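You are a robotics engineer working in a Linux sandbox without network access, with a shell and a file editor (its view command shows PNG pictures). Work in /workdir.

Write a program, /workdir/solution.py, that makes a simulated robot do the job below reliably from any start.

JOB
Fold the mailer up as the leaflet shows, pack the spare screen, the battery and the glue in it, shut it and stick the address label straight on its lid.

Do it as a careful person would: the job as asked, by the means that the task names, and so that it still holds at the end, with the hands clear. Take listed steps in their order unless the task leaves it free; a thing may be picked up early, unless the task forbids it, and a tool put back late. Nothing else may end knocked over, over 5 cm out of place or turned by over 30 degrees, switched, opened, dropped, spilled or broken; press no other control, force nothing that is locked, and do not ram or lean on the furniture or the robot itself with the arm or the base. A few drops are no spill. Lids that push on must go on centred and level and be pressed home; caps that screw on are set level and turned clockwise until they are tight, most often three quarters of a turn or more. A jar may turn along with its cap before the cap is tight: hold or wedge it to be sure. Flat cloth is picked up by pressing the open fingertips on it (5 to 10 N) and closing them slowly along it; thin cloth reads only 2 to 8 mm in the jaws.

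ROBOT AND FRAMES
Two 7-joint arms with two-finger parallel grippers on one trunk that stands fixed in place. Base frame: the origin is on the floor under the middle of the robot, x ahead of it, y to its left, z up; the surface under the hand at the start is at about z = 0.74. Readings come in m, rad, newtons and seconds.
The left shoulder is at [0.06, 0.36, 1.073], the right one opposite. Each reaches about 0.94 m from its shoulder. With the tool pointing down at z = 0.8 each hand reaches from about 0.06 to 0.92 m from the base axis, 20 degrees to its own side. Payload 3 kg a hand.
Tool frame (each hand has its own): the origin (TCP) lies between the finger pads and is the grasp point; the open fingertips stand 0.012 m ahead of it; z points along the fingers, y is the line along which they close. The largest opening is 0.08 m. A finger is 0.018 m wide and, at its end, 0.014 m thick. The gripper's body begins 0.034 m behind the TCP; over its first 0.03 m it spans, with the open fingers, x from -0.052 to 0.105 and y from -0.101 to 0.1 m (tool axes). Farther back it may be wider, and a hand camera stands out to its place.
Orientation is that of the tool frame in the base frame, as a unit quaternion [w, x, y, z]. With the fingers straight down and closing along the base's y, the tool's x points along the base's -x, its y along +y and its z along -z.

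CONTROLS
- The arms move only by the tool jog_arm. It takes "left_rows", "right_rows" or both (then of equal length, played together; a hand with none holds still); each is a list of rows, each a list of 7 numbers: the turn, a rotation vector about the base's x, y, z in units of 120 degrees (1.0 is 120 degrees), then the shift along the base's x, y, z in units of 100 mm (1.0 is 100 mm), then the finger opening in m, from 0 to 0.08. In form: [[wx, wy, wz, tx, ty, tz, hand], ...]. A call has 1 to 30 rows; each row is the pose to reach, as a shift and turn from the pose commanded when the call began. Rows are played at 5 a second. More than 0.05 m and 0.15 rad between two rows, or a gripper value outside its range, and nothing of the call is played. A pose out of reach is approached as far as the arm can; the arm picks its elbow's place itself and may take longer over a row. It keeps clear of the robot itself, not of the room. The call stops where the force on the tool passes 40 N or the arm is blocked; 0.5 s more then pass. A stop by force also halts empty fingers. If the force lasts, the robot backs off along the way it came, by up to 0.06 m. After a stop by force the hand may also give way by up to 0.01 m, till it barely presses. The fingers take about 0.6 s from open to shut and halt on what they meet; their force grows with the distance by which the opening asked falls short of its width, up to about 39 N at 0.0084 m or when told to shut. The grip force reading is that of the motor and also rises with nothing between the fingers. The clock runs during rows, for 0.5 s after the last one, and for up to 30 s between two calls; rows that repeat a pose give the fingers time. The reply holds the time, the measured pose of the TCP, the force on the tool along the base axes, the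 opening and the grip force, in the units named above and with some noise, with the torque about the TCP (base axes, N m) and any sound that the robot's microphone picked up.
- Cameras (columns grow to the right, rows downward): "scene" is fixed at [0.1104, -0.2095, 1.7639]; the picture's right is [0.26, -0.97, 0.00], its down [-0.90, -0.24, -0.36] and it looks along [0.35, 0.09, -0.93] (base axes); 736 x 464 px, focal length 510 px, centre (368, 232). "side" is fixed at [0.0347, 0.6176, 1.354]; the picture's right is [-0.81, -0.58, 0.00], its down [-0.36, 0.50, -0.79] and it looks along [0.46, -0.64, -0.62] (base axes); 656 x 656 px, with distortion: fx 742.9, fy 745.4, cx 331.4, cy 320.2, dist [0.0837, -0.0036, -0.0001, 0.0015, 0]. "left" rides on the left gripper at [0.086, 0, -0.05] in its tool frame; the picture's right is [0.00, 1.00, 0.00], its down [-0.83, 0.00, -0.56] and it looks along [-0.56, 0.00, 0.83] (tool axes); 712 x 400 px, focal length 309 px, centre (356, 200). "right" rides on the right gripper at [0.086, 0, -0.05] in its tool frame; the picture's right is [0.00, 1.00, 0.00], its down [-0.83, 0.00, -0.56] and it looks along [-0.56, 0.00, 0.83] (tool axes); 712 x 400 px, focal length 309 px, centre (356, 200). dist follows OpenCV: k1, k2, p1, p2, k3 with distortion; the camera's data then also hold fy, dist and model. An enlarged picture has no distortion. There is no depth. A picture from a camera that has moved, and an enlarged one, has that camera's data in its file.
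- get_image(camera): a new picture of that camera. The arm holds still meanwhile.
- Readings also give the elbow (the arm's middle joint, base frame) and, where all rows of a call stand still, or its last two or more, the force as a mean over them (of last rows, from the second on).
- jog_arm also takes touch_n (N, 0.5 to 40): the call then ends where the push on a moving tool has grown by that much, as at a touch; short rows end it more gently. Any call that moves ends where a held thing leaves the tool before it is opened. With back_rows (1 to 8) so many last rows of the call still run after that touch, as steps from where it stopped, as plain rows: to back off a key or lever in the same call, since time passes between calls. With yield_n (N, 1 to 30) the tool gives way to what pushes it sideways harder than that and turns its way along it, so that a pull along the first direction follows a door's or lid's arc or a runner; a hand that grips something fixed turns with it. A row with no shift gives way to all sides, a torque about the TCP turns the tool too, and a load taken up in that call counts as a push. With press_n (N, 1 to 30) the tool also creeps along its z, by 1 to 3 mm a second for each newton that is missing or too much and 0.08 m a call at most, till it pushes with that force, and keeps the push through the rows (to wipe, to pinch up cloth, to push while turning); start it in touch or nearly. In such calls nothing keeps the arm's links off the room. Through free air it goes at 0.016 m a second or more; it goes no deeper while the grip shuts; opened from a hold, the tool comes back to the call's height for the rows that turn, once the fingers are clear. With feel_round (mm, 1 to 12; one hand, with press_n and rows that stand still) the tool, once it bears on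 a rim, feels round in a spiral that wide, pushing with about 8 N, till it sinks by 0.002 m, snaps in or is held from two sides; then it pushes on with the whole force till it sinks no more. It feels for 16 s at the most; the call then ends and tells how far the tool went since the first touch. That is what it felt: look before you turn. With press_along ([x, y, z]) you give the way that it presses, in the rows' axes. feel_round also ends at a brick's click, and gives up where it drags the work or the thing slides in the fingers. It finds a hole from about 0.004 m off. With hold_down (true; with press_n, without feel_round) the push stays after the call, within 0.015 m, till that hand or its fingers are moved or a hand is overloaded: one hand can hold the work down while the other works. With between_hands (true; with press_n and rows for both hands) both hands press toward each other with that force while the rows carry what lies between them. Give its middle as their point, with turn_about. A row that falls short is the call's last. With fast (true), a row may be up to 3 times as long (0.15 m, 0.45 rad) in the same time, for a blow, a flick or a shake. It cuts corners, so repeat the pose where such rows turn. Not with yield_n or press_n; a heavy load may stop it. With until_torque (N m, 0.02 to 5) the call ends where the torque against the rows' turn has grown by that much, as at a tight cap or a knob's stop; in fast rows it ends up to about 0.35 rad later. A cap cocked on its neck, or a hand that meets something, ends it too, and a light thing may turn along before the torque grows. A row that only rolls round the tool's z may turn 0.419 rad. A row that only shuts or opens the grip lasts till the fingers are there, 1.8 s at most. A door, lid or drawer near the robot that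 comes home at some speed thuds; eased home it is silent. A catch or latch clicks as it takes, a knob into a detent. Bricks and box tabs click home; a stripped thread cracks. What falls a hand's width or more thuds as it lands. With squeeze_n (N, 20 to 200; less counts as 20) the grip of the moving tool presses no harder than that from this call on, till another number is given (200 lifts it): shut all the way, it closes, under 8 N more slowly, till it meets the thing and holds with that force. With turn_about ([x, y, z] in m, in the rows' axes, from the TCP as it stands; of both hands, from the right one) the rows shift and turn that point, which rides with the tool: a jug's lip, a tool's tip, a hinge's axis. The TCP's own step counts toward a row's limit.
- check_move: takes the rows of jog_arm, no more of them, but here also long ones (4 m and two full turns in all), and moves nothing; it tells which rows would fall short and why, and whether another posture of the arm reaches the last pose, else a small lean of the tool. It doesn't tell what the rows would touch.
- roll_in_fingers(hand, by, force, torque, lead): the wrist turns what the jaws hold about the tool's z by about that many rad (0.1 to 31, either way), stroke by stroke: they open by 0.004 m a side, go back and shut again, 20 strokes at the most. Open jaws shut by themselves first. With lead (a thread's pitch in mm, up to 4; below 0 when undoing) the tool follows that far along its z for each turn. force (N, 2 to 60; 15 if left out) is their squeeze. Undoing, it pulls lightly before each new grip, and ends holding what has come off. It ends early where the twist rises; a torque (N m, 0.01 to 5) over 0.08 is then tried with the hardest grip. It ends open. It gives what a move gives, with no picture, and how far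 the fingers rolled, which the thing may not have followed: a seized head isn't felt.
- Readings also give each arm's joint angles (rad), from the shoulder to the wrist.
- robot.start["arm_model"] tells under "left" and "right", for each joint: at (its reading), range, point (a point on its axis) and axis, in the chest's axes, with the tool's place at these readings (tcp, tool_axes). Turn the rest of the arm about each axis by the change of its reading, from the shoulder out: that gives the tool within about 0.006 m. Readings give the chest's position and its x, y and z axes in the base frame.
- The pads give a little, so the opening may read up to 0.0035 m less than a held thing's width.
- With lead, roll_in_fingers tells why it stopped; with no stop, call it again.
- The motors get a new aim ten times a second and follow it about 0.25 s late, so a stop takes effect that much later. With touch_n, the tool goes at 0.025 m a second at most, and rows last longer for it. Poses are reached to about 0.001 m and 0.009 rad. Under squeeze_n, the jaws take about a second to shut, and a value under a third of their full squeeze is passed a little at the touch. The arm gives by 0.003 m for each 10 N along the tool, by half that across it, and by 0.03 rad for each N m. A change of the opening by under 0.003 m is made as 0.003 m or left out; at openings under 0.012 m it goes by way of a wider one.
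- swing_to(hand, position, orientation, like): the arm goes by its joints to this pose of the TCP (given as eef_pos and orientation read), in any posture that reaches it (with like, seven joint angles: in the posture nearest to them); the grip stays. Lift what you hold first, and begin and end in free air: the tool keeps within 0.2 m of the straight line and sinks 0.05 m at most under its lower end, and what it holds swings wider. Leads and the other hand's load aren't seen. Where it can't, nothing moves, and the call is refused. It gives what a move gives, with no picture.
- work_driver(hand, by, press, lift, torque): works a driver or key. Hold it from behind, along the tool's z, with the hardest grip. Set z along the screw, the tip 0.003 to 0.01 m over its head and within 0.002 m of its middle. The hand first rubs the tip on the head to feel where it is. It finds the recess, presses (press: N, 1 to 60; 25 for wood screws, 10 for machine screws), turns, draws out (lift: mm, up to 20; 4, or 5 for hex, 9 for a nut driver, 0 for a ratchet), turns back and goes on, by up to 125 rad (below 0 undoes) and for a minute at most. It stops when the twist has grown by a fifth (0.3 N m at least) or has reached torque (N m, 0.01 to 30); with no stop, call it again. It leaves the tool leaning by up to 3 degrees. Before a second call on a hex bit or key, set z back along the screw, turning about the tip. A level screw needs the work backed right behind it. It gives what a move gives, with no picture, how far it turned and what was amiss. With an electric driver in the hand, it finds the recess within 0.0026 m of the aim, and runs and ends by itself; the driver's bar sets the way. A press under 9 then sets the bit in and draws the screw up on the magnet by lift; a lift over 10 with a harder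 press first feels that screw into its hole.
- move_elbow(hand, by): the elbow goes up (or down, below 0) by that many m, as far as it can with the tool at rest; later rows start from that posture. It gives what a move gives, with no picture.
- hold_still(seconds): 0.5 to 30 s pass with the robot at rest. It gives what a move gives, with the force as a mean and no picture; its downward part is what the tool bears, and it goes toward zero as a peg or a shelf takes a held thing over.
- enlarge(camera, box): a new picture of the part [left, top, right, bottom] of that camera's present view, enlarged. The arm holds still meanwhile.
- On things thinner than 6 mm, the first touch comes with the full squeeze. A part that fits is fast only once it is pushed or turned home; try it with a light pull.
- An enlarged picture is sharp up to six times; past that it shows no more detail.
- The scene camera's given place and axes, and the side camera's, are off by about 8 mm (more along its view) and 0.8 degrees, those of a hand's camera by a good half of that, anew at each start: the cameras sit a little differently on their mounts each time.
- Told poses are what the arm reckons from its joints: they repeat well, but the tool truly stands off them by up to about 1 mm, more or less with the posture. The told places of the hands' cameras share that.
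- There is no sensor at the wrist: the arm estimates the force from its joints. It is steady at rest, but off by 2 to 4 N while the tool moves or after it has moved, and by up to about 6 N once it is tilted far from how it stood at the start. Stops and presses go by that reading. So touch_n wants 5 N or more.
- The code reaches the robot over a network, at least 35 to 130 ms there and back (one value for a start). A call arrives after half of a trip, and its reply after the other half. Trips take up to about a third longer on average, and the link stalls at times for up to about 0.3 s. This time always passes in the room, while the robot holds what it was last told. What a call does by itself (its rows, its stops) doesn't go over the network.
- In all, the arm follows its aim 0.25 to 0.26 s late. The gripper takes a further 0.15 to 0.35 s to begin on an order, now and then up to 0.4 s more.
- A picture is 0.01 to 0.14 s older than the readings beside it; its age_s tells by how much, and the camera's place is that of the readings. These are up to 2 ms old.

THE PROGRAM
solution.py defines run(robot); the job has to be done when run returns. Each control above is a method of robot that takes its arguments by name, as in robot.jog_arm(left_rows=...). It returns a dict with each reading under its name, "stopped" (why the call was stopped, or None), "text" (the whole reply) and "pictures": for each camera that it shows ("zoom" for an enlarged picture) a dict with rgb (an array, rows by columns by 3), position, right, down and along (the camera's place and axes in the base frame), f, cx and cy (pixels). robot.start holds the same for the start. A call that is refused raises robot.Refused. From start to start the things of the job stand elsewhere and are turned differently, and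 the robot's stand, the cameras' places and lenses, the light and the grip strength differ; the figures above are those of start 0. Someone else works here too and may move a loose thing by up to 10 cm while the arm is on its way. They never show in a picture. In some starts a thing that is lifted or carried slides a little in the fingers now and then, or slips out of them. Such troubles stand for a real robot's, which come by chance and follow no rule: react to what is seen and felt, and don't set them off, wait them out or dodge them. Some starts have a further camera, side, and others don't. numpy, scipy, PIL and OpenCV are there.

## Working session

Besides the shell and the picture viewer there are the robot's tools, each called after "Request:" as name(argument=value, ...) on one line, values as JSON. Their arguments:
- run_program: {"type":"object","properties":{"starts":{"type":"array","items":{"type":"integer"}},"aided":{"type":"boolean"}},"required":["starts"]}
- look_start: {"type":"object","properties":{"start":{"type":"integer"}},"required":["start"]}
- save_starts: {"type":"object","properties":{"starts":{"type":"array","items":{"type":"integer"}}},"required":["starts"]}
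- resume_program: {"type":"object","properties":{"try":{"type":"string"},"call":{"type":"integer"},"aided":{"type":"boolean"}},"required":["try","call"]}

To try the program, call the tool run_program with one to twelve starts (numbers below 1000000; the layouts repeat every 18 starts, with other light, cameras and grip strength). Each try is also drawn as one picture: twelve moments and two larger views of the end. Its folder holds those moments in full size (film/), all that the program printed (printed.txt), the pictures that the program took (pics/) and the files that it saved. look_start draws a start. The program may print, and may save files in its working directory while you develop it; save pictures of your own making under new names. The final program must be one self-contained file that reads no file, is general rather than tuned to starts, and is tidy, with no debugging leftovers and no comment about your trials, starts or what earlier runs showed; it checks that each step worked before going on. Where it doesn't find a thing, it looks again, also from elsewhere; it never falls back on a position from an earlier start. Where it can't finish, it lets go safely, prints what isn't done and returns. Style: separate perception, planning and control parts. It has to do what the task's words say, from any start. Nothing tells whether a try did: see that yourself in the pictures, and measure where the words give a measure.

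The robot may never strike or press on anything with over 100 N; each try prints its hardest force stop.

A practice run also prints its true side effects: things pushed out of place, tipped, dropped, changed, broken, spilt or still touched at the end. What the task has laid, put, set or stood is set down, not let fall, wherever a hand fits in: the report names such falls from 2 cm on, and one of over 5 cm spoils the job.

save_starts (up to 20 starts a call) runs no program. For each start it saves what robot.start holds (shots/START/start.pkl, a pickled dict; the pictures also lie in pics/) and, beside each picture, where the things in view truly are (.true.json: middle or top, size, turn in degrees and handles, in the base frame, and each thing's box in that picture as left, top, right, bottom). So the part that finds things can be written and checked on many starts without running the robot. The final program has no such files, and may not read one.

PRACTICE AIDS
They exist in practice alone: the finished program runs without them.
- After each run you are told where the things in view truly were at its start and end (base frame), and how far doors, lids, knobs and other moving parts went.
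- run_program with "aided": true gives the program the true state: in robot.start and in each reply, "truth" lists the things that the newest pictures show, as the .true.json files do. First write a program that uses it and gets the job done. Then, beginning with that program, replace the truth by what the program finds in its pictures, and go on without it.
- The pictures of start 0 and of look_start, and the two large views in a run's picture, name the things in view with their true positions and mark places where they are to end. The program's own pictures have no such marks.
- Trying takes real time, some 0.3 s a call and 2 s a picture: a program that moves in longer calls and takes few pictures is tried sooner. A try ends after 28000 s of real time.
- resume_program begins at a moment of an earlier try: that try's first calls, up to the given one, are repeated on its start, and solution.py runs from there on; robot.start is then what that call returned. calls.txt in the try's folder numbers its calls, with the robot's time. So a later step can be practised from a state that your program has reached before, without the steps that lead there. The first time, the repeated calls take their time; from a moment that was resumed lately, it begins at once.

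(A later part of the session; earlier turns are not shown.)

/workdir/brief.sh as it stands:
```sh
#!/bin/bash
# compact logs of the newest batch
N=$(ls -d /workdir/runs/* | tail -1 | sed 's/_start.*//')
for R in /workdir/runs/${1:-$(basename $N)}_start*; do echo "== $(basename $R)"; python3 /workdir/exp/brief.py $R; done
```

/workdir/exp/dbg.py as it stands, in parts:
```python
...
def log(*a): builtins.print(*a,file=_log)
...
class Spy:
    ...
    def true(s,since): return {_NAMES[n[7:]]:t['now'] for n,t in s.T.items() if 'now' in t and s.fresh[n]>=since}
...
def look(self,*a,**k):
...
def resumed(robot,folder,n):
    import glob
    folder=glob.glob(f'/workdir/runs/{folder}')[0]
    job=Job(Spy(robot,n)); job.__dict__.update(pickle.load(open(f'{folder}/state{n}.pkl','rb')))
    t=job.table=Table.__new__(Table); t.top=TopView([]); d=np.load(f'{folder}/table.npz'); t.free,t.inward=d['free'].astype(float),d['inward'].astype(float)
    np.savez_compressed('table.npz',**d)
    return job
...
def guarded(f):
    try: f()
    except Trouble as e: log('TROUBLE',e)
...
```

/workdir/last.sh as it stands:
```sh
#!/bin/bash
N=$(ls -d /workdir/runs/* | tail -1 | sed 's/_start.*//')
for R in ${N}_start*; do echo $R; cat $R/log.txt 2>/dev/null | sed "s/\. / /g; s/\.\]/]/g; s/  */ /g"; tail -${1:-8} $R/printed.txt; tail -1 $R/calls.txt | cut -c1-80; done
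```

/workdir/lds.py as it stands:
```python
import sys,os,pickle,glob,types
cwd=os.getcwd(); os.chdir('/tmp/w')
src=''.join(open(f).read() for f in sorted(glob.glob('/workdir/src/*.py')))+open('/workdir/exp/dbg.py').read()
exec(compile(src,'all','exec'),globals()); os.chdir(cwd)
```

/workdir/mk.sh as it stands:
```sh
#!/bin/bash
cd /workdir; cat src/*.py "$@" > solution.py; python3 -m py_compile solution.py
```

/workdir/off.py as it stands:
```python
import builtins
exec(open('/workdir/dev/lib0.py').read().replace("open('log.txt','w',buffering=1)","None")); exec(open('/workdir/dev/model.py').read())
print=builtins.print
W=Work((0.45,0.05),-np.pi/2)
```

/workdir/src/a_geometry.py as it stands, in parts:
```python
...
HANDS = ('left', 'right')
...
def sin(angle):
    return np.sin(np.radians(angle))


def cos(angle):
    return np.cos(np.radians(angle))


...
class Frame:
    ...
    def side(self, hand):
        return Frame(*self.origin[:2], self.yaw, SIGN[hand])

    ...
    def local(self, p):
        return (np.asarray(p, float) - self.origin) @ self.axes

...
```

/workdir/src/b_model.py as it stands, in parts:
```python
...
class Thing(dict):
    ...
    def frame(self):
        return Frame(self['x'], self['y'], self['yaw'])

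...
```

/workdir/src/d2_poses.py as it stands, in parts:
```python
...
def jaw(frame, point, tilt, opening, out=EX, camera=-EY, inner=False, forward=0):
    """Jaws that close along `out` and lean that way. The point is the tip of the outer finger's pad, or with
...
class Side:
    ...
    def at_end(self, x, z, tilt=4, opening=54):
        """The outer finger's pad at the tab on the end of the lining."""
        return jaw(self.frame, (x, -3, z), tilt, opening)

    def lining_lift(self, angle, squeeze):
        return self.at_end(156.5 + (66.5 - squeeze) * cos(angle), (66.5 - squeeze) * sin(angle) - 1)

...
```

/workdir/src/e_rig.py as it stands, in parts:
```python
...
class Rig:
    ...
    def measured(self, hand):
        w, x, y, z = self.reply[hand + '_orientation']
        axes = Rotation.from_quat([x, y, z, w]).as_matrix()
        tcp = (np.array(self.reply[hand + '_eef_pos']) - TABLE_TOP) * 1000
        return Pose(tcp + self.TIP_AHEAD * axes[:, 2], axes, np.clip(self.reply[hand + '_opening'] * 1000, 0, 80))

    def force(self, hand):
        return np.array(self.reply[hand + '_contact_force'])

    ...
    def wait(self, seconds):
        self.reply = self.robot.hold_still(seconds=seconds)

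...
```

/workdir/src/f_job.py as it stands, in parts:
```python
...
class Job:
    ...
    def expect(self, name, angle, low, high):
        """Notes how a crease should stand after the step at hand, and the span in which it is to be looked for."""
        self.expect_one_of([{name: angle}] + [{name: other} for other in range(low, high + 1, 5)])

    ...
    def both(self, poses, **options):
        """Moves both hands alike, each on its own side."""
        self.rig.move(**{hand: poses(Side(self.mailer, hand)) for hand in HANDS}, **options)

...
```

```bash
cd /workdir && cat exp/off.py exp/bench.py exp/t0.py; ./brief.sh 131 | cut -c1-260 | head -120
```

```text
exec(open('/workdir/lds.py').read())
import json
from PIL import Image
def pic(path):
    d=json.load(open(path[:-3]+'json')); d['rgb']=np.array(Image.open(path).convert('RGB')); return d
def load_table(f):
    t=Table.__new__(Table); t.top=TopView([]); d=np.load(f); t.free,t.inward=d['free'].astype(float),d['inward'].astype(float); return t
def from_pics(folder,k):
    cams={h:Camera() for h in HANDS}; views=[]
    for f in sorted(glob.glob(folder+'/pics/*.png'))[:12]:
        n,h=os.path.basename(f)[:-4].split('_')
        if h in HANDS and 0<int(n)<=7:
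            p=pic(f); A=np.c_[p['right'],p['down'],p['along']]@np.linalg.inv(np.c_[(0,1,0),(-.83,0,-.56),(-.56,0,.83)])
            tip=(np.array(p['position'])-TABLE_TOP)*1000-A@vec(86,0,-62); views.append(View(p,cams[h],Pose(tip,A,80)))
    m=find_blank(views); m,_=refine(m,views,dict(x=20,y=20,yaw=5)); items={n:find_item(n,views) for n in ITEM_SIZES}; label=find_label(views)
    t=Table(views,[m,*items.values()],Thing(FEEDER,label))
    os.makedirs(f'/workdir/lay/{k}',exist_ok=True); np.savez_compressed(f'/workdir/lay/{k}/table.npz',free=t.free.astype('f2'),inward=t.inward.astype('f2'))
    pickle.dump(dict(mailer=m,items=items,label=label),open(f'/workdir/lay/{k}/state.pkl','wb'))
def layout(k):
    s=pickle.load(open(f'/workdir/lay/{k}/state.pkl','rb')); s['table']=load_table(f'/workdir/lay/{k}/table.npz'); return types.SimpleNamespace(**s)
def layouts(): return sorted(int(k) for k in os.listdir('/workdir/lay'))
def draw(t,things,tag=''):
    im=np.full(t.free.shape+(3,),(90,120,170),np.uint8); im[t.inward<0]=40; im[t.free<0]=(230,230,230)
    for th,c in things:
        if isinstance(th,np.ndarray): im[th]=(im[th]*0.6+np.array(c)*0.4); continue
        for p in t.top.cells(th.outline()).round().astype(int):
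            if 0<=p[0]<im.shape[0] and 0<=p[1]<im.shape[1]: im[p[0],p[1]]=c
    im=np.ascontiguousarray(im[20:290,60:540][::-1,::-1]); cv2.putText(im,str(tag),(5,20),0,0.7,(255,255,0),2); return im
def sheet(ims,cols=3,f='/tmp/m.png'):
    ims=ims+[ims[0]*0]*(-len(ims)%cols); Image.fromarray(np.vstack([np.hstack(ims[i:i+cols]) for i in range(0,len(ims),cols)])).save(f)
def pic_files(folder):
    calls=[int(l.split()[0]) for l in open(folder+'/calls.txt') if 'get_image' in l]
    fs=[f for f in sorted(glob.glob(folder+'/pics/*.png'),key=lambda f:int(os.path.basename(f).split('_')[0])) if not os.path.basename(f).startswith('000')]
    return dict(zip(calls[::-1],fs[::-1]))
def view_of(f,cams):
    h=os.path.basename(f)[:-4].split('_')[1]
    p=pic(f); A=np.c_[p['right'],p['down'],p['along']]@np.linalg.inv(np.c_[(0,1,0),(-.83,0,-.56),(-.56,0,.83)])
    tip=(np.array(p['position'])-TABLE_TOP)*1000-A@vec(86,0,-62); return View(p,cams[h],Pose(tip,A,80))
def views_at(folder,lo,hi,cams):
    return [view_of(f,cams) for n,f in sorted(pic_files(folder).items()) if lo<=n<=hi]
def overlay(v,m,c=(255,0,0)):
    im=v.rgb.copy()
    for p in v.project(m.outline()).round().astype(int):
        if v.within(p): im[p[1],p[0]]=c
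    return im
def case(folder,n):
    st=pickle.load(open(f'{folder}/state{n}.pkl','rb')); before,choices,T,t=pickle.load(open(f'{folder}/truth{n}.pkl','rb'))
    return st,before,choices,T,t
exec(open('/workdir/exp/off.py').read())
rng=np.random.default_rng(0)
def cases(pat):
    for F in sorted(glob.glob('/workdir/runs/'+pat)):
        for n in sorted(int(os.path.basename(f)[5:-4]) for f in glob.glob(F+'/truth*.pkl')):
            st,before,choices,T,t=case(F,n)
            ns=[k for k in sorted(pic_files(F)) if k<=n][-4:]
            yield F,n,st,before,choices,T,t,views_at(F,ns[0],n,st['cameras'])
def fill(m,V):
    s=m.solids(); C=[v.cover(s)>0 for v in V]
    return sum((v.masks['card']&c).sum() for v,c in zip(V,C))/sum((v.clear&c).sum() for v,c in zip(V,C)), sum((v.masks['table']&c).sum() for v,c in zip(V,C))/sum((v.clear&c).sum() for v,c in zip(V,C))
if __name__=='__main__':
  for F,n,st,before,choices,T,t,V in cases(sys.argv[1]):
    P=float(sys.argv[2]) if len(sys.argv)>2 else 0
    b=before.but(dict(x=before['x']+P*rng.uniform(-1,1),y=before['y']+P*rng.uniform(-1,1),yaw=before['yaw']+P/4*rng.uniform(-1,1)))
    m,s=track(b,V,choices),0; r=st['mailer']
    e=vec(m['x']-r['x'],m['y']-r['y'],m['yaw']-r['yaw'])
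    print(F[-9:],n,f's{s:.2f} fill%.2f,%.3f'%fill(m,V),e if abs(e).max()>1.5 else '',' '.join(f'{short(k)}={m[k]:.0f}({T[k]:.0f})' for k in T if abs(T[k]-m[k])>6))
def lab(job,tag=''):
    spy=job.rig.robot; t=spy.T.get('address label'); f=job.mailer.frame
    log(f'#{spy.n}',tag,'old' if spy.fresh.get('address label')!=spy.n else '',np.round(f.local(np.array(t['centre'])*1000-(0,0,740))*10),f"yaw{wrap(t['yaw']-f.yaw):.1f} tilt{t['tilt']}",'F',job.rig.force('right'),job.rig.force('left'),'o',round(job.rig.measured('right').opening,1),np.round(np.array(job.rig.joints('right'))*100))
== 131_start13
survey [ 1. -1. -0.] [ 0.  0. -0.] [ 3.  1. -0.] [ 1. -0. -1.] [-2. -1. -1.] places (540, -10, 24) (420, 30, 19)
seas.s.s sedo.s.s seas.g sedo.g @51 cabyco [STOP56 row 6 (right): changed by a] wi @68 cabyco [STOP70 row 4 (left): passed its li] wi @82 cabyco [STOP84 row 4 (left): passed its li] wi [STOP85 row 1 (left): passed its li] [STOP86 row 1 (left): passed its li] [
#390 look 430,61,-90 s0.95 err 0,0,-0 Liw=12(1) Lbe=95(88) Riw=9(6) Rbe=93(88) |F23
cabytu
#405 look 422,30,-90 s0.95 err 0,0,-0 Liw=13(1) Lbe=96(88) |F4
crli
#419 look 422,43,-91 s0.95 err 1,-0,0 Low=0(10) Liw=24(8) Lbe=96(88) Riw=13(8) |F20
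stfr
#433 look 424,42,-90 s0.94 err 1,-1,-0 F=91(90) Low=0(5) Liw=18(5) Lbe=95(88) |F26
stba
#447 look 424,44,-90 s0.94 err 1,1,-0 B=91(92) LID=2(1) Low=0(5) Liw=16(5) Lbe=95(88) |F22
losi prliho.r prliho.l @510 losi prliho.r prliho.l
#573 look 398,-134,-96 s0.93 err 7,-5,2 Low=6 Ltop=1 Liw=16(8) Lbe=95(88) Row=63(0) Rtop=52(2) Riw=60 |F7
cabytu
#588 look 417,31,-90 s0.93 err 1,0,-0 Liw=13(8) Lbe=95(88) Rtop=52(2) Riw=60(6) |F3
losi prliho.r prliho.l
#651 look 405,-140,-90 s0.94 err 0,-1,0 Low=6 Ltop=-2 Liw=13(8) Lbe=95(88) Row=79(0) Rtop=53(2) Riw=60 |F7
cabytu
#666 look 423,31,-90 s0.94 err 1,0,-0 Lbe=95(88) Rtop=53(2) Riw=60(6) |F5
losi prliho.r prliho.l
#729 look 412,-139,-90 s0.96 err 0,-0,0 Low=7 Ltop=-2 Liw=13(8) Lbe=95(88) Row=78(0) Rtop=54 Riw=60(6) |F8
wi
Not done: lock the side walls, fold the tuck flap, fold the left wing, fold the right wing, pack the
== 131_start8
survey [-0. -1.  0.] [-0.  1.  1.] [ 2. -0.  0.] [ 2. -0. -1.] [-1. -0. -1.] places (450, -30, 26) (400, 20, 23)
seas.b
located #13 battery moved 2 err [4. 1. 0.]
sedo.b seas.g sedo.g seas.s.s sedo.s.s @68 cabyco [STOP74 row 5 (right): changed by a] wi @86 cabyco [STOP88 row 4 (left): passed its li] wi @100 cabyco [STOP102 row 4 (right): passed its l] wi @114 cabyco @130 cabyco @146 crfr [STOP148 row 4 (left): passed it
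#379 ['left hand out of reach, approached as far as the arm can: row 9 (row 9: the arm would meet the other arm; short by 0.007 m and 0.0 rad)']
wi
#391 look 405,16,-90 s0.93 err 1,0,0 B=91(90) LID=1(2) Lbe=96(89) Riw=24(15) Rbe=93(87) |F23 gap(17, 'hand/blade#379')
losi prliho.r prliho.l
#454 look 407,17,-83 s0.94 err 1,0,0 Low=-1 Ltop=-3(-1) Liw=11(7) Lbe=96(89) Row=-0(0) Rtop=4(1) Riw=19(22) Rfe=95(85) Rbe=93(87) |F17
losi prliho.r prliho.l
#517 look 410,20,-75 s0.94 err 1,-0,0 Low=-0 Ltop=-3(-1) Liw=11(7) Lbe=95(89) Row=-0(0) Rtop=4(1) Riw=18(22) Rfe=95(83) Rbe=93(87) |F21 lim(0.12, 'lq4#507')
cabytu
#532 look 418,22,-90 s0.94 err 1,1,-0 Lbe=96(89) Rfe=95(83) Rbe=93(87) |F5
cabytu
#547 look 403,20,-90 s0.94 err 1,0,0 Lbe=96(89) Rfe=95(83) Rbe=93(87) |F4
losi prliho.r prliho.l
#610 look 394,81,-88 s0.94 err 1,-0,0 Low=-2(0) Ltop=-2(-1) Liw=14(7) Lbe=96(89) Row=-1(0) Rtop=4(0) Riw=20(21) Rfe=95(84) Rbe=93(87) |F7
cabytu
#625 look 393,20,-90 s0.95 err 1,0,-0 Liw=13(7) Lbe=96(89) Rfe=95(84) Rbe=93(87) |F3
losi prliho.r prliho.l
#688 look 399,23,-81 s0.94 err 0,0,0 Low=-1 Ltop=-3(-1) Liw=12(7) Lbe=96(89) Row=-0(0) Rtop=4(1) Riw=19(22) Rfe=95(82) Rbe=93(87) |F22
wi
Not done: lock the side walls, fold the tuck flap, fold the left wing, fold the right wing, pack the
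== 131_start9
survey [1. 1. 1.] [-0.  2.  0.] [-1.  2.  0.] [0. 3. 0.] [ 4.  1. -0.] places (540, 130, 22) (440, 20, 22)
seas.g
located #21 glue moved 79 err [ 1.  1. -0.]
sedo.g seas.b sedo.b seas.s.s sedo.s.s @82 cabyco [STOP84 row 4 (left): passed its li] wi @96 cabyco @114 cabyco [STOP116 row 4 (left): passed its li] wi @128 cabyco [STOP133 row 7 (right): changed by a] wi @145 cabyco [STOP150 row 7 (right): changed by a] wi 
#291 look 523,135,-0 s0.94 err 2,0,-0 B=92(92) LID=4(6) Lbe=-22(-21) Rbe=-23(-21) |F21 gap(13, 'blade/l7#283') lim(0.09, 'rq7#279')
fofr @310 cabytu @325 fobaea.l @345 fofrea.l @361 fobaea.r @381 fofrea.r @397 crli @411 cabytu @426 crli @440 stfr @454 stba @468 losi prliho.r prliho.l
#531 look 444,18,-82 s0.90 err 1,0,0 Low=1(0) Ltop=-5(-1) Liw=11(7) Lbe=90(84) Row=1(0) Rtop=2(1) Riw=19(22) Rfe=94(83) Rbe=95(88) |F15
losi prliho.r prliho.l
#594 look 448,23,-73 s0.89 err 1,-0,-0 B=92(81) Low=1(0) Ltop=-5(-1) Liw=11(7) Lbe=89(84) Row=1(0) Rtop=2(1) Riw=18(22) Rfe=94(80) Rbe=95(87) |F20
cabytu
#615 look 470,13,-77 s0.91 err 1,1,0 B=87(82) T=11(25) Rfe=94(80) Rbe=95(87) |F5
cabytu
#630 look 454,19,-90 s0.92 err 0,1,0 Rfe=94(80) Rbe=95(87) |F3
cabytu
#645 look 440,19,-90 s0.92 err 1,0,0 Rfe=94(80) Rbe=95(87) |F3
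losi prliho.r prliho.l @720 losi prliho.r prliho.l
#795 look 446,25,-74 s0.88 err 0,0,-0 Low=1(0) Ltop=-4(-1) Liw=12(7) Lbe=89(83) Row=1(0) Rtop=2(1) Riw=18(22) Rfe=94(79) Rbe=95(87) |F16
wi
Not done: lock the side walls, fold the tuck flap, fold the left wing, fold the right wing, pack the
```

```bash
cd /workdir && grep -n -A3 crease_linings runs/131_start*/log.txt | cut -c1-220; echo; cat runs/132_start13/log.txt | sed "s/\. / /g; s/\.\]/]/g; s/  */ /g" | cut -c1-230 | head -60
```

```text
runs/131_start13/log.txt:70:#362 crease_linings
runs/131_start13/log.txt-71-#376 look 428,52,-90 s0.95 err 0,-0,-0 Liw=2(-0) Lbe=95(88) Riw=3(2) Rbe=93(88) |F20
runs/131_start13/log.txt:72:#376 crease_linings
runs/131_start13/log.txt-73-#390 look 430,61,-90 s0.95 err 0,0,-0 Liw=12(1) Lbe=95(88) Riw=9(6) Rbe=93(88) |F23
runs/131_start13/log.txt-74-#390 carry_by_tuck
runs/131_start13/log.txt-75-#405 look 422,30,-90 s0.95 err 0,0,-0 Liw=13(1) Lbe=96(88) |F4
runs/131_start13/log.txt:76:#405 crease_linings
runs/131_start13/log.txt-77-#419 look 422,43,-91 s0.95 err 1,-0,0 Low=0(10) Liw=24(8) Lbe=96(88) Riw=13(8) |F20
runs/131_start13/log.txt-78-#419 straighten_front
runs/131_start13/log.txt-79-#433 look 424,42,-90 s0.94 err 1,-1,-0 F=91(90) Low=0(5) Liw=18(5) Lbe=95(88) |F26
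--
runs/131_start8/log.txt:50:#318 crease_linings
runs/131_start8/log.txt-51-#332 look 409,52,-90 s0.95 err 1,-0,0 Liw=4(2) Lbe=95(89) Riw=9(8) Rbe=93(87) |F22
runs/131_start8/log.txt-52-#332 carry_by_tuck
runs/131_start8/log.txt-53-#347 look 403,21,-90 s0.94 err 1,-0,-0 Lbe=95(89) Rbe=93(87) |F4
runs/131_start8/log.txt:54:#347 crease_linings
runs/131_start8/log.txt-55-#361 look 403,16,-90 s0.94 err 1,0,-0 Liw=10(10) Lbe=95(89) Riw=27(26) Rbe=93(87) |F21
runs/131_start8/log.txt-56-#361 straighten_front
runs/131_start8/log.txt-57-#375 look 405,16,-90 s0.94 err 1,0,0 F=91(91) Lbe=95(89) Rbe=93(87) |F24
--
runs/131_start9/log.txt:64:#397 crease_linings
runs/131_start9/log.txt-65-#411 look 450,49,-90 s0.94 err 1,1,0 Liw=3(1) Riw=12(10) Rbe=95(88) |F23
runs/131_start9/log.txt-66-#411 carry_by_tuck
runs/131_start9/log.txt-67-#426 look 440,20,-90 s0.93 err 1,1,0 Rbe=95(88) |F2
runs/131_start9/log.txt:68:#426 crease_linings
runs/131_start9/log.txt-69-#440 look 440,15,-89 s0.94 err 1,0,1 Liw=11(10) Riw=29(26) Rbe=95(88) |F20
runs/131_start9/log.txt-70-#440 straighten_front
runs/131_start9/log.txt-71-#454 look 442,15,-89 s0.94 err 1,0,0 F=90(90) Rbe=95(88) |F22

la[2061 99] e[-6 -3 -1] F[-2 1 2] ra[2061 99] e[-4 -3 2] F[-0 1 1] box[ 0 -0 2] 
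la[2011 25] e[-1 1 6] F[-1 -0 1] ra[2011 25] e[5 0 6] F[-1 2 1] box[ 0 -0 2] 
la[1971 22] e[14 2 9] F[ 2 -0 4] ra[1971 22] e[13 -1 8] F[2 3 4] box[-1 -0 2] 
la[1906 9] e[72 1 17] F[18 1 8] ra[1906 9] e[70 3 16] F[18 2 8] box[ 0 -0 1] 
la[1900 40] e[ 71 -4 -12] F[20 -1 2] ra[1900 40] e[ 78 -1 -12] F[20 2 2] box[ 0 -1 2] 
la[1896 83] e[74 -6 -3] F[20 1 3] ra[1896 83] e[77 -5 -6] F[22 3 3] box[ 0 -1 1] Liw=3 Ltop=2 Riw=3 Rtop=2
la[1890 124] e[74 -5 1] F[22 1 5] ra[1890 124] e[79 -9 -1] F[23 2 5] box[ 0 -1 2] Liw=5 Ltop=3 Riw=6 Rtop=4
la[1877 176] e[76 -7 9] F[21 -1 4] ra[1877 176] e[82 -7 5] F[20 3 6] box[ 0 -1 1] Liw=8 Ltop=5 Riw=8 Rtop=6
la[1860 226] e[75 -6 11] F[20 -1 7] ra[1860 226] e[65 -2 20] F[19 -0 8] box[ 1 -1 1] Liw=11 Ltop=7 Riw=15 Rtop=10
la[1814 320] e[76 -4 28] F[19 -0 11] ra[1814 320] e[55 -3 29] F[16 2 10] box[ 1 -1 1] Liw=18 Ltop=10 Riw=26 Rtop=10
la[1752 406] e[ 2 14 3] F[-1 -1 1] ra[1752 406] e[ 6 -3 -3] F[-1 2 0] box[-25 1 2] Liw=11 Riw=15
la[1676 479] e[-4 -5 1] F[-1 -1 2] ra[1676 479] e[ 4 -4 0] F[1 1 1] box[-25 1 2] Liw=11 Riw=15
 l[ 21 22 20 273 14 18 26] r[ 28 26 24 265 -2 20 53]
```

```bash
cd /workdir && cat > exp/t1.py <<'EOT'
def main(robot):
    job=resumed(robot,'131_start13',362); rig=job.rig
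    job.look()
    def t(tag):
        spy=rig.robot; T=spy.true(spy.n); f=job.mailer.frame; b=spy.T['mailer']
        log(f'#{spy.n}',tag,*[f"{h[0]} F{f.side(h).axes.T@rig.force(h)} e{np.round(10*(f.side(h).local(rig.measured(h).tip)-f.side(h).local(rig.aim[h].tip)))} "+'/'.join('%.0f'%T.get(f'{h} {p}',-99) for p in ('wall','rim','lining')) for h in HANDS],'box',f.local(np.array(b['centre'])*1000-(0,0,740)))
    job.both(lambda plan: [plan.at_end(235, 120), plan.at_end(233, 8)])
    job.both(lambda plan: [plan.at_end(228, 0.6), plan.at_end(224, 0.3), plan.at_end(221.5, -0.5)], step=3); t('in')
    job.both(lambda plan: [plan.lining_lift(angle, 3) for angle in (5, 11, 17, 23)]); t('23')
    rig.wait(3); t('wait')
    job.both(lambda plan: [plan.at_end(222, 20),plan.at_end(234, 12),plan.at_end(234, 2)],step=8); t('off')
    job.both(lambda plan: [plan.at_end(228, 1.2), plan.at_end(221, 1.2)], step=3); t('in')
    for a in (10,20,30,40,50,58):
        job.both(lambda plan: [plan.lining_lift(angle, 3) for angle in (a-5,a)]); t(a)
    rig.wait(3); t('wait')
    job.both(lambda plan: [plan.lining_lift(45, 0), plan.lining_lift(35, -3), plan.lining_lift(20, -7), plan.at_end(245, 30, 10, 22)], step=20); t('off')
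    for h in HANDS: job.expect(h+' lining',20,0,50)
    job.look()
def run(robot): guarded(lambda: main(robot))
EOT
./mk.sh exp/dbg.py exp/t1.py
```

```text
(no output)
```

Request:
resume_program(try="131_start13", call=362, aided=true)

```text
start 13: the program ran to its end; ended at 848 s after 35 calls; force stops 0; side effects: none; picture: runs/134_start13/film.png
truly, at the start (base frame, m): mailer middle [0.496, 0.03, 0.741], turned 63.0 degrees; spare screen middle [0.421, 0.281, 0.748], turned -41.0 degrees; mailer inside top [0.493, 0.032, 0.743], turned 63.0 degrees; battery middle [0.619, 0.418, 0.748], turned -108.0 degrees; glue middle [0.695, 0.252, 0.749], turned -63.0 degrees; address label middle [0.508, -0.359, 0.815], turned -72.0 degrees; mailer left front ear middle [0.518, -0.101, 0.741], turned to -0.0 degrees (shut 90.0, open 0.0); mailer left wall top middle [0.424, -0.109, 0.741], turned to -0.0 degrees (shut 90.0, open 0.0); mailer left outer wall middle [0.441, -0.077, 0.741], turned to -0.0 degrees (shut 90.0, open 0.0); mailer left inner wall middle [0.408, -0.14, 0.741], turned to -0.0 degrees (shut 90.0, open 0.0); mailer front wall middle [0.568, -0.007, 0.741], turned to 0.0 degrees (shut 90.0, open 0.0); mailer left back ear middle [0.376, -0.028, 0.741], turned to 0.0 degrees (shut 90.0, open 0.0); label feeder middle [0.547, -0.347, 0.777], turned -72.0 degrees; mailer back wall middle [0.424, 0.068, 0.741], turned to -0.0 degrees (shut 90.0, open 0.0); mailer right inner wall middle [0.584, 0.201, 0.741], turned to -0.0 degrees (shut 90.0, open 0.0); mailer left lid wing middle [0.307, 0.015, 0.741], turned to 0.0 degrees (shut 90.0, open 0.0)
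truly, at the end (base frame, m): mailer middle [0.425, 0.032, 0.741], turned -90.0 degrees; spare screen middle [0.442, 0.5, 0.748], turned 0.0 degrees; mailer inside top [0.429, 0.032, 0.743], turned -90.0 degrees; battery middle [0.619, 0.418, 0.748], turned -108.0 degrees; glue middle [0.74, 0.339, 0.749], turned -90.0 degrees; address label middle [0.508, -0.359, 0.815], turned -72.0 degrees; mailer left lid wing middle [0.499, 0.132, 0.851], turned to 0.1 degrees (shut 90.0, open 0.0); mailer tuck flap middle [0.509, 0.031, 0.926], turned to 11.6 degrees (shut 90.0, open 0.0); mailer right lid wing middle [0.498, -0.069, 0.851], turned to 0.1 degrees (shut 90.0, open 0.0); label feeder middle [0.547, -0.347, 0.777], turned -72.0 degrees; mailer left inner wall middle [0.426, 0.22, 0.757], turned to 26.5 degrees (shut 90.0, open 0.0); mailer lid middle [0.499, 0.031, 0.851], turned to 0.8 degrees (shut 90.0, open 0.0); mailer left back ear middle [0.461, 0.117, 0.776], turned to 88.0 degrees (shut 90.0, open 0.0); mailer right inner wall middle [0.425, -0.157, 0.756], turned to 25.5 degrees (shut 90.0, open 0.0); mailer left front ear middle [0.391, 0.117, 0.776], turned to 88.0 degrees (shut 90.0, open 0.0); mailer left wall top middle [0.426, 0.189, 0.742], turned to 1.0 degrees (shut 90.0, open 0.0)
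truly, parts that move: mailer left front ear turns from 90 (shut) to 0 (open) degrees: -0 at the start, -0 to 88.1 on the way, 88 at the end; mailer left wall top turns from 90 (shut) to 0 (open) degrees: -0 at the start, -0.5 to 13.8 on the way, 1 at the end; mailer left outer wall turns from 90 (shut) to 0 (open) degrees: -0 at the start, -0.1 to 0.4 on the way, 0.4 at the end; mailer left inner wall turns from 90 (shut) to 0 (open) degrees: -0 at the start, -0 to 52.9 on the way, 26.5 at the end; mailer front wall turns from 90 (shut) to 0 (open) degrees: 0 at the start, 0 to 0 on the way, 0 at the end; mailer left back ear turns from 90 (shut) to 0 (open) degrees: 0 at the start, 0 to 88.1 on the way, 88 at the end; mailer back wall turns from 90 (shut) to 0 (open) degrees: -0 at the start, -0 to -0 on the way, -0 at the end; mailer right inner wall turns from 90 (shut) to 0 (open) degrees: -0 at the start, -0 to 51.3 on the way, 25.5 at the end
```

```bash
cd /workdir && ./last.sh 3
```

```text
/workdir/runs/134_start13
#373 look 426,31,-90 s0.94 err 0,0,-0 Lbe=95(88) |F4
#375 in l F[11 -1 7] e[39 3 11] 0/-0/0 r F[8 1 4] e[39 2 13] 0/1/0 box [ 0 -0 1]
#376 23 l F[16 -1 6] e[57 -5 13] -0/9/12 r F[13 1 4] e[57 -3 5] -0/10/12 box [ 0 -1 1]
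#377 wait l F[16 -1 6] e[57 -5 13] -0/9/12 r F[14 1 5] e[53 -5 10] -0/10/12 box [ 0 -1 1]
#378 off l F[-1 0 1] e[ 3 -3 -2] 0/1/1 r F[0 2 0] e[ 4 -0 3] -0/1/1 box [ 0 -1 2]
#379 in l F[9 0 2] e[41 -1 -6] 0/0/0 r F[10 3 0] e[44 -5 -2] 0/0/0 box [ 0 -1 2]
#380 10 l F[14 2 3] e[53 -8 1] -0/4/4 r F[12 1 1] e[51 -2 -5] -0/4/4 box [ 0 -1 2]
#381 20 l F[13 -0 5] e[56 0 12] -0/9/10 r F[16 2 4] e[56 -3 6] -0/8/10 box [ 0 -1 1]
#382 30 l F[ 9 -2 6] e[35 -4 12] -0/14/19 r F[11 2 5] e[35 2 12] -0/14/19 box [ 0 -1 1]
#383 40 l F[ 7 -1 6] e[27 -2 14] -0/14/30 r F[7 3 5] e[28 1 17] -0/13/30 box [ 0 -1 1]
#384 50 l F[ 4 -3 5] e[19 1 15] -0/12/42 r F[5 4 6] e[20 -1 15] -0/12/41 box [ 0 -1 1]
#385 58 l F[ 3 -0 6] e[12 -0 14] -0/11/51 r F[3 3 3] e[16 1 15] -0/11/51 box [ 0 -1 1]
#386 wait l F[ 2 -0 5] e[10 -0 13] -0/10/53 r F[3 3 4] e[14 0 16] -0/11/51 box [ 0 -1 1]
#387 off l F[-2 -0 1] e[-3 3 1] 0/1/26 r F[-2 3 1] e[1 2 1] 0/1/26 box [-1 -1 1]
#397 look 426,32,-90 s0.95 err 1,-0,-0 Liw=28(26) Lbe=95(88) Riw=27(26) |F17
397 847.5 s jog_arm
```

```bash
cd /workdir && cat > exp/t1.py <<'EOT'
def main(robot):
    job=resumed(robot,*CASE); rig=job.rig
    job.look()
    def t(tag):
        spy=rig.robot; T=spy.true(spy.n); f=job.mailer.frame; b=spy.T['mailer']
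        log(f'#{spy.n}',tag,*[f"{h[0]} F{f.side(h).axes.T@rig.force(h)} e{np.round(10*(f.side(h).local(rig.measured(h).tip)-f.side(h).local(rig.aim[h].tip)))} "+'/'.join('%.0f'%T.get(f'{h} {p}',-99) for p in ('wall','rim','lining')) for h in HANDS],'box',f.local(np.array(b['centre'])*1000-(0,0,740)))
    job.both(lambda plan: [plan.at_end(235, 120), plan.at_end(233, 8)])
    job.both(lambda plan: [plan.at_end(228, 0.6), plan.at_end(224, 0.3), plan.at_end(222, 0)], step=3); t('in')
    for A in ((5,10,15,20),(25,30),(35,40,45,50,55,60)):
        job.both(lambda plan: [plan.lining_lift(angle, SQ+angle/20) for angle in A]); t(A[-1])
    rig.wait(3); t('wait')
    job.both(lambda plan: [plan.lining_lift(45, 0), plan.lining_lift(35, -3), plan.lining_lift(20, -7), plan.at_end(245, 30, 10, 22)], step=20); t('off')
def run(robot): guarded(lambda: main(robot))
EOT
echo "CASE=('131_start13',362); SQ=1" > exp/c.py; ./mk.sh exp/dbg.py exp/t1.py exp/c.py
```

```text
(no output)
```

Request:
resume_program(try="131_start13", call=362, aided=true)

```text
start 13: the program ran to its end; ended at 821 s after 18 calls; force stops 0; side effects: none; picture: runs/135_start13/film.png
truly, at the start (base frame, m): mailer middle [0.496, 0.03, 0.741], turned 63.0 degrees; spare screen middle [0.421, 0.281, 0.748], turned -41.0 degrees; mailer inside top [0.493, 0.032, 0.743], turned 63.0 degrees; battery middle [0.619, 0.418, 0.748], turned -108.0 degrees; glue middle [0.695, 0.252, 0.749], turned -63.0 degrees; address label middle [0.508, -0.359, 0.815], turned -72.0 degrees; mailer left front ear middle [0.518, -0.101, 0.741], turned to -0.0 degrees (shut 90.0, open 0.0); mailer left wall top middle [0.424, -0.109, 0.741], turned to -0.0 degrees (shut 90.0, open 0.0);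 mailer left outer wall middle [0.441, -0.077, 0.741], turned to -0.0 degrees (shut 90.0, open 0.0); mailer left inner wall middle [0.408, -0.14, 0.741], turned to -0.0 degrees (shut 90.0, open 0.0); mailer front wall middle [0.568, -0.007, 0.741], turned to 0.0 degrees (shut 90.0, open 0.0); mailer left back ear middle [0.376, -0.028, 0.741], turned to 0.0 degrees (shut 90.0, open 0.0); label feeder middle [0.547, -0.347, 0.777], turned -72.0 degrees; mailer back wall middle [0.424, 0.068, 0.741], turned to -0.0 degrees (shut 90.0, open 0.0); mailer right inner wall middle [0.584, 0.201, 0.741], turned to -0.0 degrees (shut 90.0, open 0.0); mailer left lid wing middle [0.307, 0.015, 0.741], turned to 0.0 degrees (shut 90.0, open 0.0)
truly, at the end (base frame, m): mailer middle [0.427, 0.046, 0.741], turned -90.0 degrees; spare screen middle [0.442, 0.5, 0.748], turned 0.0 degrees; mailer inside top [0.431, 0.046, 0.743], turned -90.0 degrees; battery middle [0.619, 0.418, 0.748], turned -108.0 degrees; glue middle [0.74, 0.339, 0.749], turned -90.0 degrees; address label middle [0.508, -0.359, 0.815], turned -72.0 degrees; mailer left inner wall middle [0.427, 0.238, 0.742], turned to -0.7 degrees (shut 90.0, open 0.0); mailer right inner wall middle [0.427, -0.146, 0.742], turned to 0.1 degrees (shut 90.0, open 0.0); mailer left wall top middle [0.427, 0.203, 0.742], turned to -0.3 degrees (shut 90.0, open 0.0); mailer right wall top middle [0.427, -0.111, 0.742], turned to -0.0 degrees (shut 90.0, open 0.0); mailer left outer wall middle [0.427, 0.167, 0.742], turned to 0.5 degrees (shut 90.0, open 0.0); mailer right outer wall middle [0.427, -0.075, 0.742], turned to 0.0 degrees (shut 90.0, open 0.0); mailer left front ear middle [0.393, 0.132, 0.776], turned to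 88.0 degrees (shut 90.0, open 0.0); mailer left back ear middle [0.462, 0.132, 0.776], turned to 88.0 degrees (shut 90.0, open 0.0); mailer left lid wing middle [0.5, 0.147, 0.851], turned to 0.1 degrees (shut 90.0, open 0.0); mailer right front ear middle [0.393, -0.038, 0.776], turned to 90.9 degrees (shut 90.0, open 0.0)
truly, parts that move: mailer left front ear turns from 90 (shut) to 0 (open) degrees: -0 at the start, -0 to 88.1 on the way, 88 at the end; mailer left wall top turns from 90 (shut) to 0 (open) degrees: -0 at the start, -0.5 to 7.9 on the way, -0.3 at the end; mailer left outer wall turns from 90 (shut) to 0 (open) degrees: -0 at the start, -0 to 0.5 on the way, 0.5 at the end; mailer left inner wall turns from 90 (shut) to 0 (open) degrees: -0 at the start, -0.7 to 9.8 on the way, -0.7 at the end; mailer front wall turns from 90 (shut) to 0 (open) degrees: 0 at the start, 0 to 0 on the way, 0 at the end; mailer left back ear turns from 90 (shut) to 0 (open) degrees: 0 at the start, 0 to 88.1 on the way, 88 at the end; mailer back wall turns from 90 (shut) to 0 (open) degrees: -0 at the start, -0 to -0 on the way, -0 at the end; mailer right inner wall turns from 90 (shut) to 0 (open) degrees: -0 at the start, -0 to 10.1 on the way, 0.1 at the end
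```

```bash
cd /workdir && ./last.sh 3; echo "CASE=('131_start8',318); SQ=1" > exp/c.py; ./mk.sh exp/dbg.py exp/t1.py exp/c.py
```

```text
/workdir/runs/135_start13
#373 look 426,31,-90 s0.94 err 0,0,-0 Lbe=95(88) |F4
#375 in l F[9 0 3] e[34 -0 9] 0/-0/0 r F[ 6 -0 5] e[35 1 9] 0/1/0 box [ 0 -0 2]
#376 20 l F[14 -0 4] e[46 -2 9] -0/8/10 r F[11 1 4] e[48 3 6] -0/9/10 box [ 0 -0 1]
#377 30 l F[-1 0 1] e[-3 1 -5] 0/-0/-1 r F[-2 4 1] e[ 4 -3 1] 0/-0/0 box [-15 1 1]
#378 60 l F[-0 0 2] e[ 1 -1 0] 0/-0/-1 r F[-1 1 0] e[-1 1 0] 0/-0/0 box [-15 1 1]
#379 wait l F[0 0 2] e[ 2 -2 0] 0/-0/-1 r F[-1 1 0] e[-1 -0 1] 0/-0/0 box [-15 1 1]
#380 off l F[-2 -0 2] e[-5 2 1] 0/-0/-1 r F[-1 1 2] e[ 5 -3 2] 0/-0/0 box [-15 1 1]
380 821.3 s jog_arm
```

Request:
resume_program(try="131_start8", call=318, aided=true)

```text
start 8: the program ran to its end; ended at 715 s after 18 calls; force stops 3, the hardest at 40 N; side effects: none; picture: runs/136_start8/film.png
truly, at the start (base frame, m): mailer middle [0.467, -0.15, 0.741], turned -29.0 degrees; spare screen middle [0.279, 0.196, 0.748], turned 94.0 degrees; mailer inside top [0.469, -0.147, 0.743], turned -29.0 degrees; battery middle [0.417, 0.206, 0.748], turned 31.0 degrees; glue middle [0.527, 0.197, 0.749], turned -110.0 degrees; address label middle [0.402, -0.449, 0.815], turned -104.0 degrees; mailer right front ear middle [0.522, -0.271, 0.741], turned to -0.0 degrees (shut 90.0, open 0.0); mailer front wall middle [0.428, -0.222, 0.741], turned to 0.0 degrees (shut 90.0, open 0.0); mailer right outer wall middle [0.573, -0.208, 0.741], turned to -0.0 degrees (shut 90.0, open 0.0); mailer tuck flap middle [0.58, 0.058, 0.741], turned to -0.0 degrees (shut 90.0, open 0.0); sealed ampelvo carton middle [0.817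, 0.335, 0.791], turned -92.0 degrees; mailer right wall top middle [0.604, -0.225, 0.741], turned to -0.0 degrees (shut 90.0, open 0.0); mailer right inner wall middle [0.635, -0.242, 0.741], turned to -0.0 degrees (shut 90.0, open 0.0); mailer right back ear middle [0.598, -0.131, 0.741], turned to 0.0 degrees (shut 90.0, open 0.0); mailer back wall middle [0.506, -0.079, 0.741], turned to -0.0 degrees (shut 90.0, open 0.0); label feeder middle [0.442, -0.459, 0.777], turned -104.0 degrees
truly, at the end (base frame, m): mailer middle [0.407, 0.019, 0.742], turned -90.0 degrees; spare screen middle [0.64, 0.238, 0.748], turned 90.0 degrees; mailer inside top [0.411, 0.019, 0.743], turned -90.0 degrees; battery middle [0.543, 0.42, 0.748], turned 180.0 degrees; glue middle [0.402, 0.5, 0.749], turned -1.0 degrees; address label middle [0.402, -0.449, 0.815], turned -104.0 degrees; mailer right inner wall middle [0.407, -0.17, 0.756], turned to 27.8 degrees (shut 90.0, open 0.0); mailer left inner wall middle [0.406, 0.207, 0.756], turned to 27.1 degrees (shut 90.0, open 0.0); mailer right wall top middle [0.407, -0.138, 0.742], turned to -0.3 degrees (shut 90.0, open 0.0); mailer left wall top middle [0.406, 0.176, 0.742], turned to -0.5 degrees (shut 90.0, open 0.0); mailer right outer wall middle [0.407, -0.102, 0.742], turned to 0.0 degrees (shut 90.0, open 0.0); mailer left outer wall middle [0.406, 0.14, 0.742], turned to 0.1 degrees (shut 90.0, open 0.0); mailer right front ear middle [0.372, -0.066, 0.776], turned to 90.7 degrees (shut 90.0, open 0.0); mailer right back ear middle [0.442, -0.067, 0.777], turned to 87.1 degrees (shut 90.0, open 0.0); mailer left front ear middle [0.372, 0.105, 0.776], turned to 86.6 degrees (shut 90.0, open 0.0); mailer left back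 ear middle [0.442, 0.104, 0.777], turned to 89.0 degrees (shut 90.0, open 0.0)
truly, parts that move: mailer right front ear turns from 90 (shut) to 0 (open) degrees: -0 at the start, -45.7 to 154.2 on the way, 90.7 at the end; mailer front wall turns from 90 (shut) to 0 (open) degrees: 0 at the start, 0 to 150.9 on the way, 77.6 at the end; mailer right outer wall turns from 90 (shut) to 0 (open) degrees: -0 at the start, -0.1 to 2.9 on the way, 0 at the end; mailer tuck flap turns from 90 (shut) to 0 (open) degrees: -0 at the start, -0.9 to 33.7 on the way, 13.2 at the end; mailer right wall top turns from 90 (shut) to 0 (open) degrees: -0 at the start, -0.5 to 12.8 on the way, -0.3 at the end; mailer right inner wall turns from 90 (shut) to 0 (open) degrees: -0 at the start, -0 to 59.2 on the way, 27.8 at the end; mailer right back ear turns from 90 (shut) to 0 (open) degrees: 0 at the start, -39 to 148.7 on the way, 87.1 at the end; mailer back wall turns from 90 (shut) to 0 (open) degrees: -0 at the start, -0.3 to 150.8 on the way, 76.7 at the end
```

```bash
cd /workdir && ./last.sh 3
```

```text
/workdir/runs/136_start8
#329 look 407,22,-90 s0.94 err 1,-0,-0 Lbe=96(89) Rbe=93(87) |F3
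#331 in l F[9 1 5] e[32 4 12] 0/-0/0 r F[10 0 3] e[35 2 8] 0/1/0 box [-0 -1 2]
#332 20 l F[14 1 3] e[44 1 10] -0/8/10 r F[14 -2 3] e[47 -1 8] -0/9/10 box [ 1 -1 1]
#333 30 l F[13 2 5] e[47 1 19] -0/11/16 r F[12 -1 3] e[35 0 16] -0/13/21 box [ 1 -1 1]
#334 60 l F[ 9 -2 15] e[25 3 56] -0/1/60 r F[ 5 -2 5] e[13 3 26] -0/8/58 box [ 2 -1 2]
#335 wait l F[ 9 -2 15] e[23 4 56] -0/0/61 r F[ 5 -2 6] e[13 3 25] -0/7/59 box [ 2 -1 2]
#336 off l F[-3 1 -0] e[-3 5 5] 0/-0/27 r F[-2 -1 -1] e[ 2 -1 -2] 0/-0/28 box [3 0 2]
336 714.7 s jog_arm
```

```bash
cd /workdir && cat > exp/t1.py <<'EOT'
def main(robot):
    job=resumed(robot,*CASE); rig=job.rig
    job.look()
    def ang():
        T=rig.robot.true(rig.robot.n)
        return ' '.join('/'.join('%.0f'%T.get(f'{h} {p}',-99) for p in ('wall','rim','lining')) for h in HANDS)
    def err(): return [(job.mailer.frame.side(h).local(rig.measured(h).tip)-job.mailer.frame.side(h).local(rig.aim[h].tip))[0] for h in HANDS]
    for y,sq,z0,tilts in VARIANTS:
        end=225.5 if abs(y)<10 else 222.5
        at=lambda plan,x,z,t=4: jaw(plan.frame,(x,y,z),t,54)
        job.both(lambda plan: [at(plan,255,60),at(plan,255,8)])
        job.both(lambda plan: [at(plan,252, 1.5),at(plan,end+3, 1.5), at(plan,end, z0), at(plan,end-sq, z0)], step=5)
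        out=[ang()]
        for a in (6,12,18,22,26,30,34):
            r=end-156.5-sq
            job.both(lambda plan: [at(plan,156.5+r*cos(b),z0+r*sin(b),np.interp(b,(0,20),(4,tilts))) for b in (a-3,a)])
            e=err(); out.append('%d:%.1f'%(a,np.mean(e)))
            if np.mean(e)<0.7: break
            last=ang()
        log((y,sq,z0,tilts),*out,last,'box',job.mailer.frame.local(np.array(rig.robot.T['mailer']['centre'])*1000-(0,0,740))[0].round())
        job.both(lambda plan: [at(plan,228,38),at(plan,240,38)])
        job.both(lambda plan: [at(plan,222,30,0),at(plan,222,8,0),at(plan,222,2,0),at(plan,222,2,0),at(plan,222,2,0),at(plan,222,30,0)],step=8)
def run(robot): guarded(lambda: main(robot))
EOT
cat > exp/c.py <<'EOT'
CASE=('131_start13',362)
VARIANTS=[(-3,8,-1,4),(-26,8,-1,4),(-3,2.2,0.3,4),(-26,2.2,0.3,4),(-3,4.5,0,4),(-26,4.5,0,4),(-3,4.5,0,-3),(-3,4.5,0,20)]
EOT
./mk.sh exp/dbg.py exp/t1.py exp/c.py
```

```text
(no output)
```

Request:
resume_program(try="131_start13", call=362, aided=true)

```text
start 13: the program ran to its end; ended at 924 s after 93 calls; force stops 0; side effects: none; picture: runs/137_start13/film.png
truly, at the start (base frame, m): mailer middle [0.496, 0.03, 0.741], turned 63.0 degrees; spare screen middle [0.421, 0.281, 0.748], turned -41.0 degrees; mailer inside top [0.493, 0.032, 0.743], turned 63.0 degrees; battery middle [0.619, 0.418, 0.748], turned -108.0 degrees; glue middle [0.695, 0.252, 0.749], turned -63.0 degrees; address label middle [0.508, -0.359, 0.815], turned -72.0 degrees; mailer left front ear middle [0.518, -0.101, 0.741], turned to -0.0 degrees (shut 90.0, open 0.0); mailer left wall top middle [0.424, -0.109, 0.741], turned to -0.0 degrees (shut 90.0, open 0.0); mailer left outer wall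 middle [0.441, -0.077, 0.741], turned to -0.0 degrees (shut 90.0, open 0.0); mailer left inner wall middle [0.408, -0.14, 0.741], turned to -0.0 degrees (shut 90.0, open 0.0); mailer front wall middle [0.568, -0.007, 0.741], turned to 0.0 degrees (shut 90.0, open 0.0); mailer left back ear middle [0.376, -0.028, 0.741], turned to 0.0 degrees (shut 90.0, open 0.0); label feeder middle [0.547, -0.347, 0.777], turned -72.0 degrees; mailer back wall middle [0.424, 0.068, 0.741], turned to -0.0 degrees (shut 90.0, open 0.0); mailer right inner wall middle [0.584, 0.201, 0.741], turned to -0.0 degrees (shut 90.0, open 0.0); mailer left lid wing middle [0.307, 0.015, 0.741], turned to 0.0 degrees (shut 90.0, open 0.0)
truly, at the end (base frame, m): mailer middle [0.417, 0.03, 0.742], turned -90.0 degrees; spare screen middle [0.442, 0.5, 0.748], turned 0.0 degrees; mailer inside top [0.421, 0.03, 0.743], turned -90.0 degrees; battery middle [0.619, 0.418, 0.748], turned -108.0 degrees; glue middle [0.74, 0.339, 0.749], turned -90.0 degrees; address label middle [0.508, -0.359, 0.815], turned -72.0 degrees; mailer right inner wall middle [0.417, -0.162, 0.746], turned to 8.9 degrees (shut 90.0, open 0.0); mailer left inner wall middle [0.416, 0.221, 0.744], turned to 5.8 degrees (shut 90.0, open 0.0); mailer right wall top middle [0.417, -0.127, 0.742], turned to -1.4 degrees (shut 90.0, open 0.0); mailer left wall top middle [0.416, 0.186, 0.742], turned to -1.6 degrees (shut 90.0, open 0.0); mailer right outer wall middle [0.417, -0.091, 0.742], turned to -0.0 degrees (shut 90.0, open 0.0); mailer left outer wall middle [0.416, 0.151, 0.742], turned to 0.2 degrees (shut 90.0, open 0.0); mailer right back ear middle [0.448, -0.056, 0.775], turned to 88.1 degrees (shut 90.0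, open 0.0); mailer left back ear middle [0.448, 0.115, 0.775], turned to 87.8 degrees (shut 90.0, open 0.0); mailer right front ear middle [0.383, -0.055, 0.776], turned to 89.9 degrees (shut 90.0, open 0.0); mailer left front ear middle [0.382, 0.115, 0.776], turned to 87.8 degrees (shut 90.0, open 0.0)
truly, parts that move: mailer left front ear turns from 90 (shut) to 0 (open) degrees: -0 at the start, -0 to 88.1 on the way, 87.8 at the end; mailer left wall top turns from 90 (shut) to 0 (open) degrees: -0 at the start, -1.6 to 12.9 on the way, -1.6 at the end; mailer left outer wall turns from 90 (shut) to 0 (open) degrees: -0 at the start, -0.1 to 3.7 on the way, 0.2 at the end; mailer left inner wall turns from 90 (shut) to 0 (open) degrees: -0 at the start, -0 to 25 on the way, 5.8 at the end; mailer front wall turns from 90 (shut) to 0 (open) degrees: 0 at the start, 0 to 0 on the way, 0 at the end; mailer left back ear turns from 90 (shut) to 0 (open) degrees: 0 at the start, 0 to 88.1 on the way, 87.8 at the end; mailer back wall turns from 90 (shut) to 0 (open) degrees: -0 at the start, -0 to -0 on the way, -0 at the end; mailer right inner wall turns from 90 (shut) to 0 (open) degrees: -0 at the start, -0 to 32.1 on the way, 8.9 at the end
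```

```bash
cd /workdir && ./last.sh 3
```

```text
/workdir/runs/137_start13
#373 look 426,32,-90 s0.94 err 0,1,-0 Lbe=95(88) |F3
(-3, 8, -1, 4) 0/-0/0 -0/1/0 6:7.2 12:7.5 18:7.6 22:6.7 26:6.7 30:6.5 34:5.8 -0/9/23 -0/7/32 box 2.0
(-26, 8, -1, 4) 0/-1/5 0/-2/8 6:6.6 12:6.2 18:6.2 22:5.7 26:0.4 -0/5/18 -0/2/25 box 12.0
(-3, 2.2, 0.3, 4) 0/-1/4 0/-2/8 6:1.8 12:1.5 18:1.2 22:1.3 26:1.1 30:1.4 34:1.0 2/12/21 0/11/29 box 3.0
(-26, 2.2, 0.3, 4) 0/-1/5 0/-2/8 6:1.9 12:1.6 18:1.5 22:1.5 26:1.3 30:1.2 34:1.4 2/11/20 0/12/29 box 2.0
(-3, 4.5, 0, 4) 0/-1/4 0/-2/8 6:3.6 12:3.3 18:2.8 22:3.1 26:1.8 30:1.7 34:1.4 0/13/22 0/12/31 box 4.0
(-26, 4.5, 0, 4) 0/-1/5 0/-2/9 6:3.5 12:3.2 18:2.8 22:2.6 26:2.6 30:1.2 34:1.0 0/12/21 0/13/32 box 4.0
(-3, 4.5, 0, -3) 0/-1/6 0/-2/9 6:3.3 12:3.2 18:2.9 22:2.7 26:2.5 30:2.3 34:2.1 -0/12/25 -0/10/30 box 2.0
(-3, 4.5, 0, 20) 0/-1/6 0/-2/9 6:2.8 12:1.8 18:0.2 -0/4/13 -0/2/17 box 3.0
455 923.9 s jog_arm
```

```bash
cd /workdir && cat > exp/t1.py <<'EOT'
def main(robot):
    job=resumed(robot,'131_start13',362); rig=job.rig
    job.look(); ims=[]
    def t(tag):
        spy=rig.robot; T=spy.true(spy.n); f=job.mailer.frame; b=spy.T['mailer']
        log(f'#{spy.n}',tag,*[f"{h[0]} F{f.side(h).axes.T@rig.force(h)} e{np.round(10*(f.side(h).local(rig.measured(h).tip)-f.side(h).local(rig.aim[h].tip)))} "+'/'.join('%.1f'%T.get(f'{h} {p}',-99) for p in ('wall','rim','lining')) for h in HANDS],'box',f.local(np.array(b['centre'])*1000-(0,0,740)))
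        ims.append(cv2.resize(rig.robot.enlarge(camera='left',box=[385,270,505,370])['pictures']['zoom']['rgb'],(480,400)))
    job.both(lambda plan: [plan.at_end(235, 120), plan.at_end(233, 8)])
    job.both(lambda plan: [plan.at_end(228, 0.6), plan.at_end(224, 0.3), plan.at_end(222, 0)], step=3); t('in')
    for A in ((5,10),(15,20),(22,),(24,),(26,),(28,),(30,),(33,)):
        job.both(lambda plan: [plan.lining_lift(angle, 1+angle/20) for angle in A]); t(A[-1])
    cv2.imwrite('m.png',np.vstack([np.hstack(ims[i:i+3]) for i in (0,3,6)])[...,::-1])
def run(robot): guarded(lambda: main(robot))
EOT
./mk.sh exp/dbg.py exp/t1.py
```

```text
(no output)
```

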